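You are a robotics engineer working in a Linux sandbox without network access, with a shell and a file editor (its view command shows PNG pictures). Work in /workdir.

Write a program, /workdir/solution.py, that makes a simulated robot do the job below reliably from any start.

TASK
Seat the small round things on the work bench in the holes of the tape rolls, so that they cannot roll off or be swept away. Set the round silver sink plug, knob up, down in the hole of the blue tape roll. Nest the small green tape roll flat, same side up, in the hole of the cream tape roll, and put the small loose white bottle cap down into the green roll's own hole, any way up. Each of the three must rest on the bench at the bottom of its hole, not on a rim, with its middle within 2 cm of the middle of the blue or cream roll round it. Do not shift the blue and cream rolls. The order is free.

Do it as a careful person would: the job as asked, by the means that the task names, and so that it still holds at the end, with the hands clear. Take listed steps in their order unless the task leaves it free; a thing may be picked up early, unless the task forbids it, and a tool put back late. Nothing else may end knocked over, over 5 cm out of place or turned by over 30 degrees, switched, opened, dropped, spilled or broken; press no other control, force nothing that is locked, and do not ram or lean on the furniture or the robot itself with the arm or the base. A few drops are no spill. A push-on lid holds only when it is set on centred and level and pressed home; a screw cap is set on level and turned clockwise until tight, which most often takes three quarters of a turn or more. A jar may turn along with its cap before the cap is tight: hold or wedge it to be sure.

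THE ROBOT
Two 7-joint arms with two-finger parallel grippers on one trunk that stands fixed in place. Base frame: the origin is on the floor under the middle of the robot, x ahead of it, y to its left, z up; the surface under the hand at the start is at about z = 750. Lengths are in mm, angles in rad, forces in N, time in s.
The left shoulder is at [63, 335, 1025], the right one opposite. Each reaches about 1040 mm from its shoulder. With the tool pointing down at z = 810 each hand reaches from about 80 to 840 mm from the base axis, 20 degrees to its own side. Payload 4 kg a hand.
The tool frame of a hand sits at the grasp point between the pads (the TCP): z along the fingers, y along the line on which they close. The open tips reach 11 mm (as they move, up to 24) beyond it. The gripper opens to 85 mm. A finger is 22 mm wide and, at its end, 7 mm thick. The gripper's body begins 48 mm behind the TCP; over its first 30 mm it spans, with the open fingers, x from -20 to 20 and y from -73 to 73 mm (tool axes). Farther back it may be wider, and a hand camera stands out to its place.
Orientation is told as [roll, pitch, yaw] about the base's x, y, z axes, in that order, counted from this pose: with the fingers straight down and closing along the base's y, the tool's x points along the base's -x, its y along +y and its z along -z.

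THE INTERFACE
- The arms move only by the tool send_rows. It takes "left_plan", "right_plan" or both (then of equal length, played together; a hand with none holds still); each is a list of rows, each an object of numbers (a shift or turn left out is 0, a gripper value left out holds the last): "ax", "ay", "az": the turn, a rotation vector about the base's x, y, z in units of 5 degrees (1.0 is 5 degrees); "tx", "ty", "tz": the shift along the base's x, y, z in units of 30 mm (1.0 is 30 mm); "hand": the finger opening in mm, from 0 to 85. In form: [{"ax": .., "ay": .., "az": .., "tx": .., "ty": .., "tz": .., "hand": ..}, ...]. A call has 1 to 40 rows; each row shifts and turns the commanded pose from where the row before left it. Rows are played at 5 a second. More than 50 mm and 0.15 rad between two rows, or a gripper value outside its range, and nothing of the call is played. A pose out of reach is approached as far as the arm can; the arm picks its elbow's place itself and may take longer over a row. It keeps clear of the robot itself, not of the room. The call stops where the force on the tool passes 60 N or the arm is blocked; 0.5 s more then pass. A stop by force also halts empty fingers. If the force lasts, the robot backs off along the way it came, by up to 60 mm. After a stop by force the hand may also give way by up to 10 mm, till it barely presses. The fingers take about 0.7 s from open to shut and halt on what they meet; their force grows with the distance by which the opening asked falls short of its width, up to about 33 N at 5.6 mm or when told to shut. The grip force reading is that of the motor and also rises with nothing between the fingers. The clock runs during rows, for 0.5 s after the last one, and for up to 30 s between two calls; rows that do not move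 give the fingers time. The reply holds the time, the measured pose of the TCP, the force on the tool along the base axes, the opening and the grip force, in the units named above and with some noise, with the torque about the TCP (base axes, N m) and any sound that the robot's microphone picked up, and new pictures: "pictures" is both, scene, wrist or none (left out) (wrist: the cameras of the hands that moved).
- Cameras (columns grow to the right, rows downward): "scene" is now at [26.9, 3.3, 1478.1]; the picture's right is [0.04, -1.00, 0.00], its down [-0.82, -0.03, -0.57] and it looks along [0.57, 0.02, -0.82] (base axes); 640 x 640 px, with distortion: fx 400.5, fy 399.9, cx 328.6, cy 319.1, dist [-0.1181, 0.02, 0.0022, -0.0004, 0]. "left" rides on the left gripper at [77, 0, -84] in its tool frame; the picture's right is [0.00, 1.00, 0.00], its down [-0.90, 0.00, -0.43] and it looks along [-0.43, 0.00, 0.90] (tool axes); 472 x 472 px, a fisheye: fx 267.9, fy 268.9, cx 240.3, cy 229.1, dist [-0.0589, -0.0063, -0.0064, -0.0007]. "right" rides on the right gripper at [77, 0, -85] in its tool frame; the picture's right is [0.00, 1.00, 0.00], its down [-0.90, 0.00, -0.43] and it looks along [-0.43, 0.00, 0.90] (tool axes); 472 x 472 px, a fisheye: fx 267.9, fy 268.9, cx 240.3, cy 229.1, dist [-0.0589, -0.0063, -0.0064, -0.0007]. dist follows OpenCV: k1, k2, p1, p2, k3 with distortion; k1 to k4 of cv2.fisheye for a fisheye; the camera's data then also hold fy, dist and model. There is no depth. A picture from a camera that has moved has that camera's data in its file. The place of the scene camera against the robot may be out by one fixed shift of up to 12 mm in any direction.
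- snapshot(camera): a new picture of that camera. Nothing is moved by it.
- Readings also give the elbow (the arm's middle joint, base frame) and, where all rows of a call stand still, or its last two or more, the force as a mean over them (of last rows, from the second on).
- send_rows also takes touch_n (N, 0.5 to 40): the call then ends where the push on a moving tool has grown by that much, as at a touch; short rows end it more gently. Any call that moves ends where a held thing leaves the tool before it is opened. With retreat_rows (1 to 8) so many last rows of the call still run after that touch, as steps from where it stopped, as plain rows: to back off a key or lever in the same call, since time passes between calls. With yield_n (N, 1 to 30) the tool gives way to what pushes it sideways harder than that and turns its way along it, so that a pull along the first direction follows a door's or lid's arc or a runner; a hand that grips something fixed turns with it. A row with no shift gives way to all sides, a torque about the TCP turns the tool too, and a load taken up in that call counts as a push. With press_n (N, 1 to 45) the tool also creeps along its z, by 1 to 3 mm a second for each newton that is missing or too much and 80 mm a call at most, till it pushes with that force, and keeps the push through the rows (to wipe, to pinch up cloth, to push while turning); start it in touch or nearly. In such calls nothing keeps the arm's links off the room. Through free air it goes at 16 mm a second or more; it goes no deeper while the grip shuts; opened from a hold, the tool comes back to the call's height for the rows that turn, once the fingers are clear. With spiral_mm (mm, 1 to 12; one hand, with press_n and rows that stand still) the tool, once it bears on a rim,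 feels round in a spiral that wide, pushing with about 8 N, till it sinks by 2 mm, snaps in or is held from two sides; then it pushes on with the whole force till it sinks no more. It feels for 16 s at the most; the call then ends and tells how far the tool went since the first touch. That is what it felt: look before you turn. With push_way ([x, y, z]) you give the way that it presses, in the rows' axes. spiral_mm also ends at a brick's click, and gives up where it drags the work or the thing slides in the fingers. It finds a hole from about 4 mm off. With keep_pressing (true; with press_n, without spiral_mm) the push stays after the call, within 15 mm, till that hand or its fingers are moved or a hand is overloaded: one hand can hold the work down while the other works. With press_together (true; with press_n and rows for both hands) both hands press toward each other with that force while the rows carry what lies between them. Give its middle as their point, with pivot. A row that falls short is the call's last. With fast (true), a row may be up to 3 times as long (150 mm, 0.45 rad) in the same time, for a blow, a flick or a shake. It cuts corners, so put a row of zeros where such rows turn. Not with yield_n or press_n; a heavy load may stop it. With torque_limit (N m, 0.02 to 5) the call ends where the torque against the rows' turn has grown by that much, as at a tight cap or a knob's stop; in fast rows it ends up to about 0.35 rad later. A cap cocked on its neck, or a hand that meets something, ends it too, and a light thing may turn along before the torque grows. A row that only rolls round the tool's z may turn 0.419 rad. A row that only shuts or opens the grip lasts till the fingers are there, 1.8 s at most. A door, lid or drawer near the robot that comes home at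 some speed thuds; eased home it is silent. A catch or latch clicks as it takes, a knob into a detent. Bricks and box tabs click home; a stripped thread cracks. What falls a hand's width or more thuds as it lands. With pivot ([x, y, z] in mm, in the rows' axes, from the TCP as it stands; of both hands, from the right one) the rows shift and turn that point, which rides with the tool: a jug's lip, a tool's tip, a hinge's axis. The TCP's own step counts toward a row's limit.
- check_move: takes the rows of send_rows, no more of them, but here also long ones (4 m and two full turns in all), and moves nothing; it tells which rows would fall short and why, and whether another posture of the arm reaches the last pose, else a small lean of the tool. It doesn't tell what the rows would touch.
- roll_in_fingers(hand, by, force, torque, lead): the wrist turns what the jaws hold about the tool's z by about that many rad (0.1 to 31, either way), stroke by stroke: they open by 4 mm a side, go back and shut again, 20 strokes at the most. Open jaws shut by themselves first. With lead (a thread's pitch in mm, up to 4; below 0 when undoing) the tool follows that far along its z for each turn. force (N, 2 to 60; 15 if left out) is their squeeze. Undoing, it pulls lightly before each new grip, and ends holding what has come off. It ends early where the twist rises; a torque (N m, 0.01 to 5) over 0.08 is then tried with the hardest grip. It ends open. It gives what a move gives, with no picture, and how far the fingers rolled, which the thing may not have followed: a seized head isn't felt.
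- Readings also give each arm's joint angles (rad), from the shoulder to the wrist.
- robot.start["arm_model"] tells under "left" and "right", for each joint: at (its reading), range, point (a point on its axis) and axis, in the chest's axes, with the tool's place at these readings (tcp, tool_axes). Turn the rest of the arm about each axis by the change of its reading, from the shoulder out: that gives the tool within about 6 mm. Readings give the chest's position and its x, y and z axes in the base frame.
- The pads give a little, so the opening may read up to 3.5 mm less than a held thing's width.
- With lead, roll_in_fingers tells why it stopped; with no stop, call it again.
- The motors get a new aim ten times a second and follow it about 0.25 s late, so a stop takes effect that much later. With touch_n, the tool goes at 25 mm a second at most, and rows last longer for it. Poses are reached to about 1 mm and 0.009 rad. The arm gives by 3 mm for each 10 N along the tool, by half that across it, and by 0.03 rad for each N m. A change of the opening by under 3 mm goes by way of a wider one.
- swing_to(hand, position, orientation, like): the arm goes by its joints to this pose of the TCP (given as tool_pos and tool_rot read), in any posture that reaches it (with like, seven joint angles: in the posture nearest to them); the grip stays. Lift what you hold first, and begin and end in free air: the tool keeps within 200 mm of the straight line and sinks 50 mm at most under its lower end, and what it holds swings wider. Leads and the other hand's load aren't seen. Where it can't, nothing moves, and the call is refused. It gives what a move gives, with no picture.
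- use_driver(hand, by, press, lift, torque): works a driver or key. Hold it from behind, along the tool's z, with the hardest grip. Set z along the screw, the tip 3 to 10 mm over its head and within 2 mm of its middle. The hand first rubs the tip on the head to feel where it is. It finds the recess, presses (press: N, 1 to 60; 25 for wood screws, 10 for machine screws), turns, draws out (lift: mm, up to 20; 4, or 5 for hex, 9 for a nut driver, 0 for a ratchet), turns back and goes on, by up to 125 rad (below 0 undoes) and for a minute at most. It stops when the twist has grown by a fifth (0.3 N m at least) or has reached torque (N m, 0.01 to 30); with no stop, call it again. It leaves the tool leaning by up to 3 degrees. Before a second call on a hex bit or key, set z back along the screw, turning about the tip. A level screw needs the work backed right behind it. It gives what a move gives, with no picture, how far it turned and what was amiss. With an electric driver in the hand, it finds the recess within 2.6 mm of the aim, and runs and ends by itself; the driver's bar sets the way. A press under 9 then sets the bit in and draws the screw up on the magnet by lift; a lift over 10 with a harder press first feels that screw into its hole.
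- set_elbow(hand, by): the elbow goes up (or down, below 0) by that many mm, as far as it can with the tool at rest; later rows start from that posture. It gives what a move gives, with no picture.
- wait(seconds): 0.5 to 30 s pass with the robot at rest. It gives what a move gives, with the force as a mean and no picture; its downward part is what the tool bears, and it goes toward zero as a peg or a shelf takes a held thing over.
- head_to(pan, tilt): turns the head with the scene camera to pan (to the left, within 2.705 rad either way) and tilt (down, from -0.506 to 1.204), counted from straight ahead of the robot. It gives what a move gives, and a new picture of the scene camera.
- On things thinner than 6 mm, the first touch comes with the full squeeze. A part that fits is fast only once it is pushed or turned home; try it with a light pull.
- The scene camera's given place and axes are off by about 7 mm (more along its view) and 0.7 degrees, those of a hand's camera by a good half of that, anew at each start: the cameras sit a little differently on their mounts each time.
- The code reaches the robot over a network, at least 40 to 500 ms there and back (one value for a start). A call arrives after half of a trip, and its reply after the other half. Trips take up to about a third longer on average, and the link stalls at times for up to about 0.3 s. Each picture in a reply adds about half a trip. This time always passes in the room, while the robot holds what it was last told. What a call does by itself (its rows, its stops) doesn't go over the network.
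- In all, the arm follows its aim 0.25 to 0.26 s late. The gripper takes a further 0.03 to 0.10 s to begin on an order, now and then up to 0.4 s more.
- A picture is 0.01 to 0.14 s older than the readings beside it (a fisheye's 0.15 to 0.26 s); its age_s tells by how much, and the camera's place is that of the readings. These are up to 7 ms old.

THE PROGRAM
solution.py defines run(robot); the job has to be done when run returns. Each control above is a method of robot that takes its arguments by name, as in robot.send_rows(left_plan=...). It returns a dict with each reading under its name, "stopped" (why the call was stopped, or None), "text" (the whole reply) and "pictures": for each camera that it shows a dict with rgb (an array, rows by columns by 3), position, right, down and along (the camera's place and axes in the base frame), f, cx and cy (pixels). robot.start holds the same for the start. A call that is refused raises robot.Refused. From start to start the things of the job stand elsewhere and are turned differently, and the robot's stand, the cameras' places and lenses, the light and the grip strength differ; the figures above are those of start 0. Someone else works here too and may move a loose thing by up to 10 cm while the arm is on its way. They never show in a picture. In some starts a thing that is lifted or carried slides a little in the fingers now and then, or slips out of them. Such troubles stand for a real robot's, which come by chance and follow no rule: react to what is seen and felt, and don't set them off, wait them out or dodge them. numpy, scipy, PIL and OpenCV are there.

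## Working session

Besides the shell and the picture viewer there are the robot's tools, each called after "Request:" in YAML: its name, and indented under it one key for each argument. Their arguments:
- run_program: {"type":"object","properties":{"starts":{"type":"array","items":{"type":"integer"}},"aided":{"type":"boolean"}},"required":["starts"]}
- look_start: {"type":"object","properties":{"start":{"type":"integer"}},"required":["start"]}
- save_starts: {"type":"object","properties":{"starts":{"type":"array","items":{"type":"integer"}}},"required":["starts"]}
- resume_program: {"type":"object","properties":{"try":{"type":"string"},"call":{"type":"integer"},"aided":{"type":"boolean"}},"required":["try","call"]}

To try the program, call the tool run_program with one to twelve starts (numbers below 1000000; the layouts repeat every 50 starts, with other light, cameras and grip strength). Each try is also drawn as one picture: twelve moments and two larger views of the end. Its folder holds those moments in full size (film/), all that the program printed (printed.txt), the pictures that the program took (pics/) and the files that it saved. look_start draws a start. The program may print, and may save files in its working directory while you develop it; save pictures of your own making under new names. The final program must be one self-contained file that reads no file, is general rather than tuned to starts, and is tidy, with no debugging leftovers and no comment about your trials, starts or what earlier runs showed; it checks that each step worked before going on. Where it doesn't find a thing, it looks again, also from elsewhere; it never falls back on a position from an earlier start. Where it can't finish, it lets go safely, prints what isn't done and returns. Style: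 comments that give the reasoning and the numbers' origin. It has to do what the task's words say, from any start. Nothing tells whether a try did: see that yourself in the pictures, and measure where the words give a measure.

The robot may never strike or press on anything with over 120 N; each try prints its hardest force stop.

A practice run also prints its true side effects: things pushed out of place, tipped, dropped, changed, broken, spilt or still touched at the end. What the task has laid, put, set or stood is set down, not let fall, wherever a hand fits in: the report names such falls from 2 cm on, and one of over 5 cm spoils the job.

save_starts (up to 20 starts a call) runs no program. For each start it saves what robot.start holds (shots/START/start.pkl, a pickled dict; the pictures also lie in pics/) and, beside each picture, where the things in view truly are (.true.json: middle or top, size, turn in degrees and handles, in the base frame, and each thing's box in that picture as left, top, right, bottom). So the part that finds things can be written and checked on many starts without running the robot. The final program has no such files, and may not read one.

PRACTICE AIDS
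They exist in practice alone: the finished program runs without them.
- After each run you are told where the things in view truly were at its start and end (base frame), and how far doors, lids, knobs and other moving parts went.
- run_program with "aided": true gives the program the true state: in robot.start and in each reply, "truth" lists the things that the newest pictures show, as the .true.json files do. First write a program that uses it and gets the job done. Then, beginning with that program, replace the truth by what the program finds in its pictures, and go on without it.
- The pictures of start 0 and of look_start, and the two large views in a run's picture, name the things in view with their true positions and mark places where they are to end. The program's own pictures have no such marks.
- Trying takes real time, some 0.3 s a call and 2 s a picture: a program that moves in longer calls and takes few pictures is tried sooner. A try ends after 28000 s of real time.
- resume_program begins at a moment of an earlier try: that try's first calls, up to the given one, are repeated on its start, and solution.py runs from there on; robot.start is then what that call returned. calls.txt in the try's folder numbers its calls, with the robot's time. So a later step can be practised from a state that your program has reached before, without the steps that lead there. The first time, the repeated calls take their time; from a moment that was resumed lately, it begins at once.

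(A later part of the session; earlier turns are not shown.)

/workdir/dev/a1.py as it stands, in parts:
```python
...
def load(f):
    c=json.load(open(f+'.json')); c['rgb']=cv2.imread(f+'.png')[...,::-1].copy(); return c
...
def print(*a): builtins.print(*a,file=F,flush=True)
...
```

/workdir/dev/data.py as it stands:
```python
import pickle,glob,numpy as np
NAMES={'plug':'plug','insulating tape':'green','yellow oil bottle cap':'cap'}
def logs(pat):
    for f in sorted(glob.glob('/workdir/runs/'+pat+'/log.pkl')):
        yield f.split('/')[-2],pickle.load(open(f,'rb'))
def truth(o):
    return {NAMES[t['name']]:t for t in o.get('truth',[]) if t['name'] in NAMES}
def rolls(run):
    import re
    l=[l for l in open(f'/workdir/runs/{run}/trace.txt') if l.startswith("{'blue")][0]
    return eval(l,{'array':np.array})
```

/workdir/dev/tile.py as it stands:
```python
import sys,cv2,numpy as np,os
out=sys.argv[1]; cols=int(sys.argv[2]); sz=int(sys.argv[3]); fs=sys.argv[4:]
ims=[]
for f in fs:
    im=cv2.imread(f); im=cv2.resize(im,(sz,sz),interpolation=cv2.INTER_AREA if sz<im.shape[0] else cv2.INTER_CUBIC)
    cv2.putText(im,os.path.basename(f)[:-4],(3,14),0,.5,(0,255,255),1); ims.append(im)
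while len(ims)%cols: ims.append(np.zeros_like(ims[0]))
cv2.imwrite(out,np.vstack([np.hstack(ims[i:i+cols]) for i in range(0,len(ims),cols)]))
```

```bash
cd /workdir; cut -c1-150 runs/006_start8/trace.txt | sed -n 1,75p; python3 dev/tile.py dev/a.png 4 400 $(ls runs/006_start8/pics/*.png | sed -n '22,37p')
```

```text
   8.0 l park      [ 175.  750. 1080.] 74 0 err [ 0.9 -0.7  1.1] 0.004 w 85.3 0.0 q [-1.2  0.3  0.2  1.4 -0.1  1.5  0. ] el 1425  
  14.5 r park      [ 450. -520. 1080.] -25 0 err [ 1.3 -0.3  0.9] 0.003 w 85.5 0.1 q [-0.5  0.3  0.   1.4 -0.   1.5  0. ] el 1423  
['plug', 'work bench', 'insulating tape', 'yellow oil bottle cap', 'matt black helmet', 'white glaze bottle cap', 'yellow glue pack', 'yellow oil bott
{'blue': array([ 595., -190.]), 'cream': array([605.,  37.]), 'plug': array([768., 178.]), 'green': array([737., 277.]), 'cap': array([750.,  14.])}
plug {'left': array([3., 8.]), 'right': array([30.,  0.])}
  22.3 l look plug [720. 189. 822.] -12 8 err [-1.2 -1.3  1.6] 0.004 w 85.3 0.1 q [ 0.1  1.  -0.2  1.   0.2  1.  -0.1] el 1260  
        truth plug ((716.0, 183.0, 763.0), 0)
  24.0 l above     [715. 183. 819.] -13 8 err [ 0.1 -1.2  1.1] 0.005 w 45.3 0.0 q [ 0.1  1.  -0.2  1.1  0.2  1.  -0.1] el 1259  
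  26.5 l down      [715. 183. 787.] -13 8 err [-0.2 -0.7  0.1] 0.005 w 45.3 0.1 q [ 0.1  1.  -0.2  1.1  0.2  0.9 -0.1] el 1246  
  28.0 l grip 0 19.9 20.0 [-0.7, 0.4, 0.5] 
        truth plug ((716.0, 182.0, 764.0), 0)
  30.4 l lift      [715. 183. 822.] -13 8 err [ 0.3 -2.7  1.1] 0.005 w 0.0 15.4 q [ 0.1  1.  -0.2  1.   0.2  1.  -0.1] el 1260  
        truth plug ((716.0, 180.0, 763.0), 0)
  31.6 l carry     [ 594. -189.  822.] -44 8 err [121.  369.5   1. ] 0.554 w 0.0 14.9 q [ 0.1  1.  -0.2  1.   0.2  1.  -0.1] el 1259 stopped in row 1 
  34.0 l lost      [716. 180. 823.] -12 8 err [-0.5  0.8 -0.5] 0.003 w 0.0 14.8 q [ 0.1  1.  -0.2  1.   0.2  1.  -0.1] el 1264  
  35.7 l grip 45 44.8 0.1 [-0.5, 0.1, 0.2] 
  37.0 l           [716. 180. 853.] -12 8 err [-0.2  2.   0.7] 0.003 w 44.8 0.0 q [ 0.1  0.9 -0.2  1.   0.2  1.1 -0.1] el 1274  
  41.1 l look blue [ 560. -156.  822.] -44 8 err [-0.5  0.6  1. ] 0.005 w 84.7 0.0 q [ 0.7  1.1 -0.3  0.9  0.3  1.1 -0.1] el 1235  
plug {'left': array([0., 8.]), 'right': array([23.,  0.])}
  45.0 l look plug [668. 191. 822.] -13 8 err [0.8 1.2 0.6] 0.006 w 84.7 0.1 q [ 0.1  0.9 -0.2  1.3  0.2  0.9 -0.1] el 1298  
  47.0 l above     [715. 180. 819.] -13 8 err [-0.5  2.2  0.7] 0.006 w 44.7 0.1 q [ 0.1  1.  -0.2  1.1  0.2  1.  -0.1] el 1259  
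  49.5 l down      [715. 180. 787.] -13 8 err [0.4 1.1 0.1] 0.006 w 44.7 0.1 q [ 0.1  1.  -0.2  1.1  0.2  0.9 -0.1] el 1245  
  51.0 l grip 0 20.1 19.8 [-0.7, -0.8, 1.3] 
        truth plug ((716.0, 181.0, 763.0), 0)
  53.6 l lift      [715. 180. 822.] -13 8 err [-0.9  1.   0.6] 0.006 w 0.2 16.3 q [ 0.1  1.  -0.2  1.1  0.2  1.  -0.1] el 1263 stopped in row 6 (left 
        truth plug ((715.0, 182.0, 763.0), 0)
  57.7 l look blue [ 560. -156.  822.] -44 8 err [-0.1  0.2  0.2] 0.008 w 84.9 0.1 q [ 0.7  1.1 -0.3  0.9  0.3  1.1 -0.1] el 1234  
plug {'left': array([0., 8.]), 'right': array([23.,  0.])}
  61.6 l look plug [667. 193. 822.] -13 8 err [-1.   1.4 -2.5] 0.008 w 84.9 0.0 q [ 0.1  0.9 -0.2  1.3  0.2  0.8 -0.1] el 1298  
  63.6 l above     [714. 182. 819.] -13 8 err [-0.8  0.3 -1.4] 0.007 w 44.8 0.1 q [ 0.1  1.  -0.2  1.1  0.2  1.  -0.1] el 1263  
  66.1 l down      [714. 182. 787.] -13 8 err [0.3 0.1 0.4] 0.007 w 44.8 0.0 q [ 0.1  1.  -0.2  1.1  0.2  0.9 -0.1] el 1249  
  67.6 l grip 0 19.9 19.8 [-0.4, -1.1, 0.3] 
        truth plug ((715.0, 182.0, 764.0), 0)
  69.9 l lift      [714. 182. 822.] -13 8 err [-0.1  0.1 -0.3] 0.007 w 19.9 19.9 q [ 0.1  1.  -0.2  1.1  0.2  1.  -0.1] el 1262  
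        truth plug ((716.0, 182.0, 798.0), 0)
  74.7 l carry     [ 594. -189.  822.] -44 8 err [-0.5  1.1  3.1] 0.008 w 19.9 19.5 q [ 0.7  1.2 -0.3  0.5  0.3  1.3 -0.1] el 1174  
        truth plug ((595.0, -189.0, 796.0), 5)
  77.8 l set       [ 594. -189.  783.] -44 8 err [ 1.3  0.2 10.7] 0.008 w 19.9 20.3 q [ 0.7  1.2 -0.3  0.6  0.3  1.2 -0.1] el 1162 stopped in row 10 (
        truth plug ((596.0, -190.0, 764.0), 0)
  79.3 l grip 31 31.1 0.0 [-1.1, -1.1, -0.1] 
  80.9 l up        [ 596. -189.  829.] -44 8 err [-1.4  0.8  0.1] 0.007 w 31.1 0.0 q [ 0.7  1.2 -0.3  0.5  0.3  1.3 -0.1] el 1179  
        truth plug ((595.0, -190.0, 763.0), 0)
  83.4 l look blue [ 560. -156.  822.] -44 8 err [-0.8  0.5  0. ] 0.008 w 85.2 0.1 q [ 0.7  1.  -0.3  0.9  0.3  1.1 -0.1] el 1235  
green {'left': array([0., 0.]), 'right': array([38.,  0.])}
  87.5 l look green [687. 281. 821.] -4 0 err [-2.9  0.6  0.8] 0.003 w 85.2 0.1 q [ 0.   1.  -0.2  1.1  0.1  1.1 -0.1] el 1265  
  89.5 l above     [737. 277. 811.] -4 0 err [-2.1  1.8  0.3] 0.005 w 0.1 16.3 q [ 0.   1.1 -0.2  0.8  0.1  1.3 -0. ] el 1210  
  92.0 l down      [737. 277. 779.] -4 0 err [-1.7  0.4  1.1] 0.005 w 0.1 16.2 q [ 0.   1.2 -0.1  0.8  0.1  1.2 -0. ] el 1197  
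  94.2 l grip 17 24.7 1.9 [0.4, -0.6, 0.3] 
        truth green ((735.0, 277.0, 759.0), 0)
  96.5 l lift      [737. 277. 814.] -4 0 err [-1.1  0.4  0.1] 0.004 w 16.7 0.0 q [ 0.   1.1 -0.1  0.7  0.1  1.3 -0. ] el 1209  
        truth green ((736.0, 277.0, 793.0), 0)
 100.7 l carry     [605.  37. 814.] -28 0 err [-1.8  1.7  1.3] 0.003 w 17.2 0.1 q [ 0.4  1.  -0.2  1.1  0.2  1.1 -0.1] el 1269  
        truth green ((606.0, 45.0, 772.0), 25)
        truth cream ((566.0, -28.0, 763.0), 0)
 103.0 l carry     [566. -28. 814.] -28 0 err [-1.8  0.4  1.8] 0.003 w 17.2 0.0 q [ 0.5  1.  -0.2  1.1  0.2  1.1 -0.2] el 1270  
        truth green ((567.0, -22.0, 772.0), 25)
        truth cream ((527.0, -95.0, 762.0), 0)
 104.6 l set       [566. -28. 775.] -28 0 err [-2.   0.4 40.7] 0.004 w 17.2 0.1 q [ 0.5  1.  -0.2  1.1  0.2  1.1 -0.2] el 1267 stopped in row 2 (left 
        truth green ((567.0, -21.0, 771.0), 25)
        truth cream ((526.0, -95.0, 762.0), 0)
 106.1 l grip 0 0.0 14.7 [0.1, 0.1, 0.0] 
 107.7 l up        [564. -28. 851.] -28 0 err [1.1 0.4 0. ] 0.004 w 0.0 14.4 q [ 0.5  0.9 -0.2  1.1  0.2  1.2 -0.2] el 1282  
        truth green ((567.0, -21.0, 772.0), 25)
 110.2 l look cream [489. -61. 821.] -42 0 err [-0.7 -0.1  0.7] 0.006 w 85.4 0.1 q [ 0.6  0.9 -0.3  1.3  0.2  1.  -0.1] el 1299  
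green {'left': array([0., 0.]), 'right': array([0., 0.])}
 112.7 l look green [526.   8. 821.] -35 0 err [-0.8  0.5 -0.4] 0.003 w 85.4 0.0 q [ 0.5  0.8 -0.2  1.4  0.2  1.  -0.1] el 1305  
 114.7 l above     [567. -21. 811.] -35 0 err [-0.8  0.  -2.3] 0.003 w 0.0 16.1 q [ 0.5  1.  -0.2  1.1  0.2  1.1 -0.1] el 1268  
        truth green ((580.0, -13.0, 759.0), 0)
 117.2 l look cream [489. -61. 821.] -42 0 err [-0.4  1.1 -0.8] 0.006 w 85.0 0.0 q [ 0.6  0.9 -0.3  1.3  0.2  1.  -0.1] el 1299  
green {'left': array([0., 0.]), 'right': array([0., 0.])}
 119.7 l look green [539.  15. 821.] -33 0 err [-1.5  0.6 -0.3] 0.007 w 85.0 0.2 q [ 0.5  0.8 -0.2  1.3  0.2  1.  -0.1] el 1304  
 121.7 l above     [580. -13. 811.] -33 0 err [-0.9  0.7  0.7] 0.007 w 0.0 16.0 q [ 0.5  1.  -0.2  1.1  0.2  1.1 -0.1] el 1266  
 124.2 l down      [580. -13. 779.] -33 0 err [ 0.   0.3 -0.7] 0.007 w 0.0 15.9 q [ 0.5  1.  -0.2  1.1  0.2  1.  -0.1] el 1247  
 125.7 l grip 17 17.6 0.1 [1.2, 0.4, 1.6] 
 128.0 l lift      [580. -13. 814.] -33 0 err [0.4 0.9 0.6] 0.006 w 16.3 0.1 q [ 0.5  1.  -0.2  1.1  0.2  1.1 -0.1] el 1263  
```

View /workdir/dev/a.png

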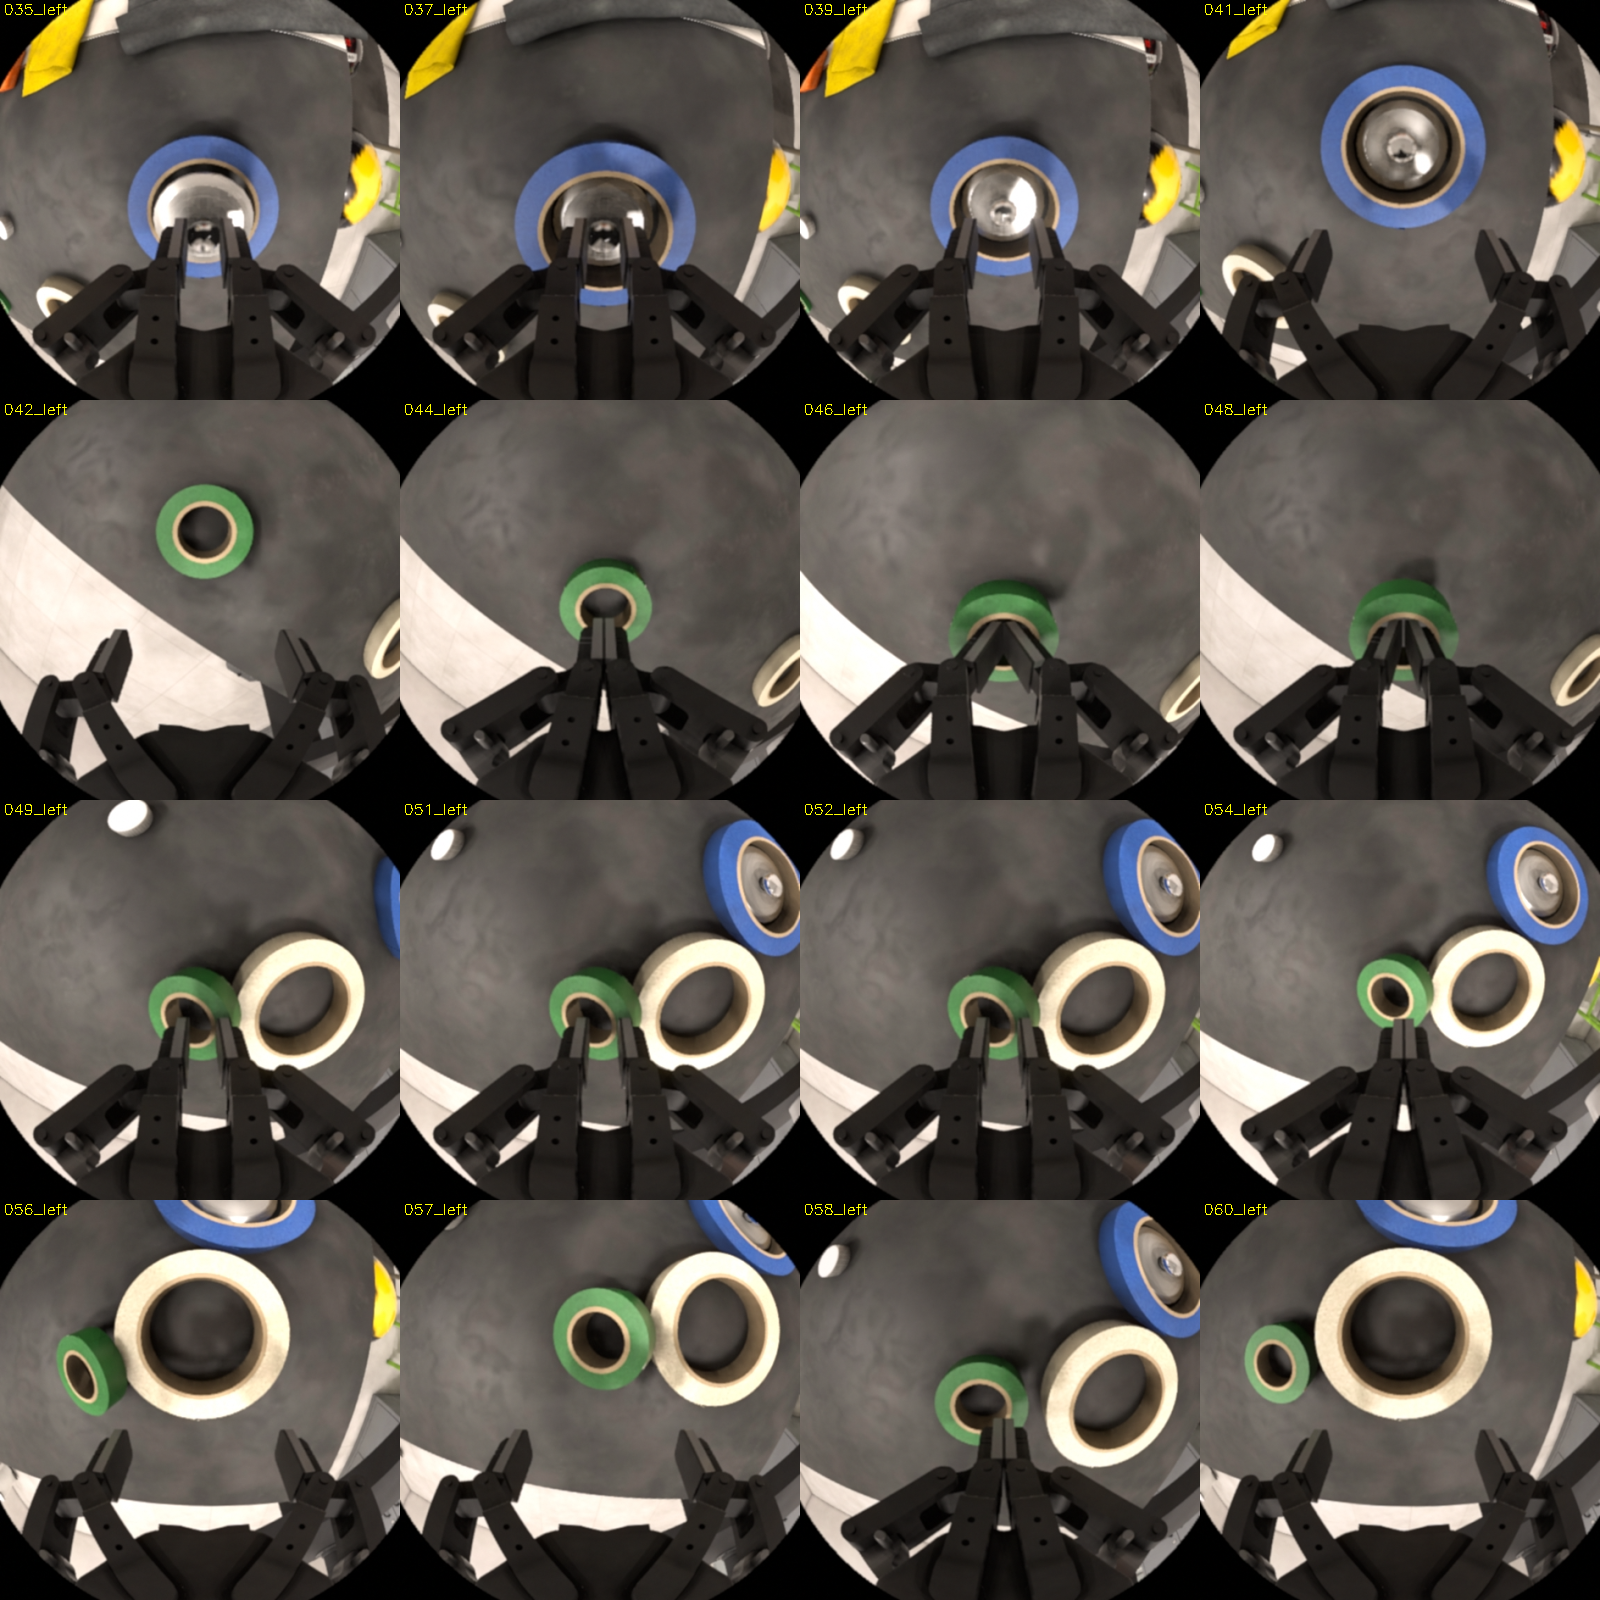

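```bash
cd /workdir; python3 dev/tile.py dev/a.png 4 400 $(ls runs/006_start8/pics/*_left.png runs/006_start8/pics/*_right.png| sort | tail -8); python3 -c "
import pickle,numpy as np
s=pickle.load(open('shots/0/start.pkl','rb'))
m=s['arm_model']['left']
for k in m: print(k,np.round(m[k],3).tolist())
print([k for k in s])
"; cat runs/006_start8/printed.txt | tail -20; grep -h stopped runs/006*/trace.txt | grep -v 'force on' | cut -c95-260 | head; python3 - <<'EOF'
import sys; sys.path.insert(0,'/workdir/dev')
from data import *
for r,L in logs('006_start8'):
    print({o['stopped'] for t,h,o,p in L})
EOF
```

```text
at [0.486, 0.545, 0.751, 1.552, -0.389, 1.2, -2.806]
range [[-3.054, 3.054], [-2.199, 2.199], [-3.054, 3.054], [0.035, 2.531], [-3.054, 3.054], [-2.042, 2.042], [-3.054, 3.054]]
point [[60.0, 330.0, -128.4], [62.5, 334.8, 0.0], [162.0, 289.5, 179.9], [259.6, 232.7, 357.5], [444.1, 290.8, 279.7], [537.4, 323.1, 241.2], [537.4, 323.0, 73.8]]
axis [[0.0, 0.0, -1.0], [0.467, 0.884, 0.0], [0.459, -0.242, 0.855], [-0.174, 0.919, 0.354], [0.88, 0.307, -0.363], [-0.329, 0.944, 0.0], [0.0, 0.0, -1.0]]
  1.1 -0.2  0.9  0.3  0.8 -0.1] el 1222 stopped in row 7 (left hand): the held thing left the tool; the commanded pose is now the  
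 1.  -0.2  1.   0.2  1.  -0.1] el 1259 stopped in row 1 (left hand): the held thing left the tool; the commanded pose is now the  
0.2  1.1  0.2  1.  -0.1] el 1263 stopped in row 6 (left hand): the held thing left the tool; the commanded pose is now the  
.9 -0.2  1.2  0.2  0.9 -0.1] el 1277 stopped in row 10 (left hand): the held thing left the tool; the commanded pose is now the 
{None, "stopped in row 10 (left hand): the force on the tool changed by as much as was asked; the commanded pose now lies on the row's line, as far along as the tool got", "stopped in row 9 (left hand): the force on the tool changed by as much as was asked; the commanded pose now lies on the row's line, as far along as the tool got", "stopped in row 2 (left hand): the force on the tool changed by as much as was asked; the commanded pose now lies on the row's line, as far along as the tool got", 'stopped in row 10 (left hand): the held thing left the tool; the commanded pose is now the measured one', "stopped in row 9 (right hand): the force on the tool changed by as much as was asked; the commanded pose now lies on the row's line, as far along as the tool got", 'stopped in row 1 (left hand): the held thing left the tool; the commanded pose is now the measured one', 'stopped in row 6 (left hand): the held thing left the tool; the commanded pose is now the measured one'}Traceback (most recent call last):
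  File "<string>", line 5, in <module>
    for k in m: print(k,np.round(m[k],3).tolist())
                        ~~~~~~~~^^^^^^^^
    return _wrapfunc(a, 'round', decimals=decimals, out=out)
    return _wrapit(obj, method, *args, **kwds)
    result = getattr(arr, method)(*args, **kwds)
numpy._core._exceptions._UFuncOutputCastingError: Cannot cast ufunc 'multiply' output from dtype('float64') to dtype('bool') with casting rule 'same_kind'
```

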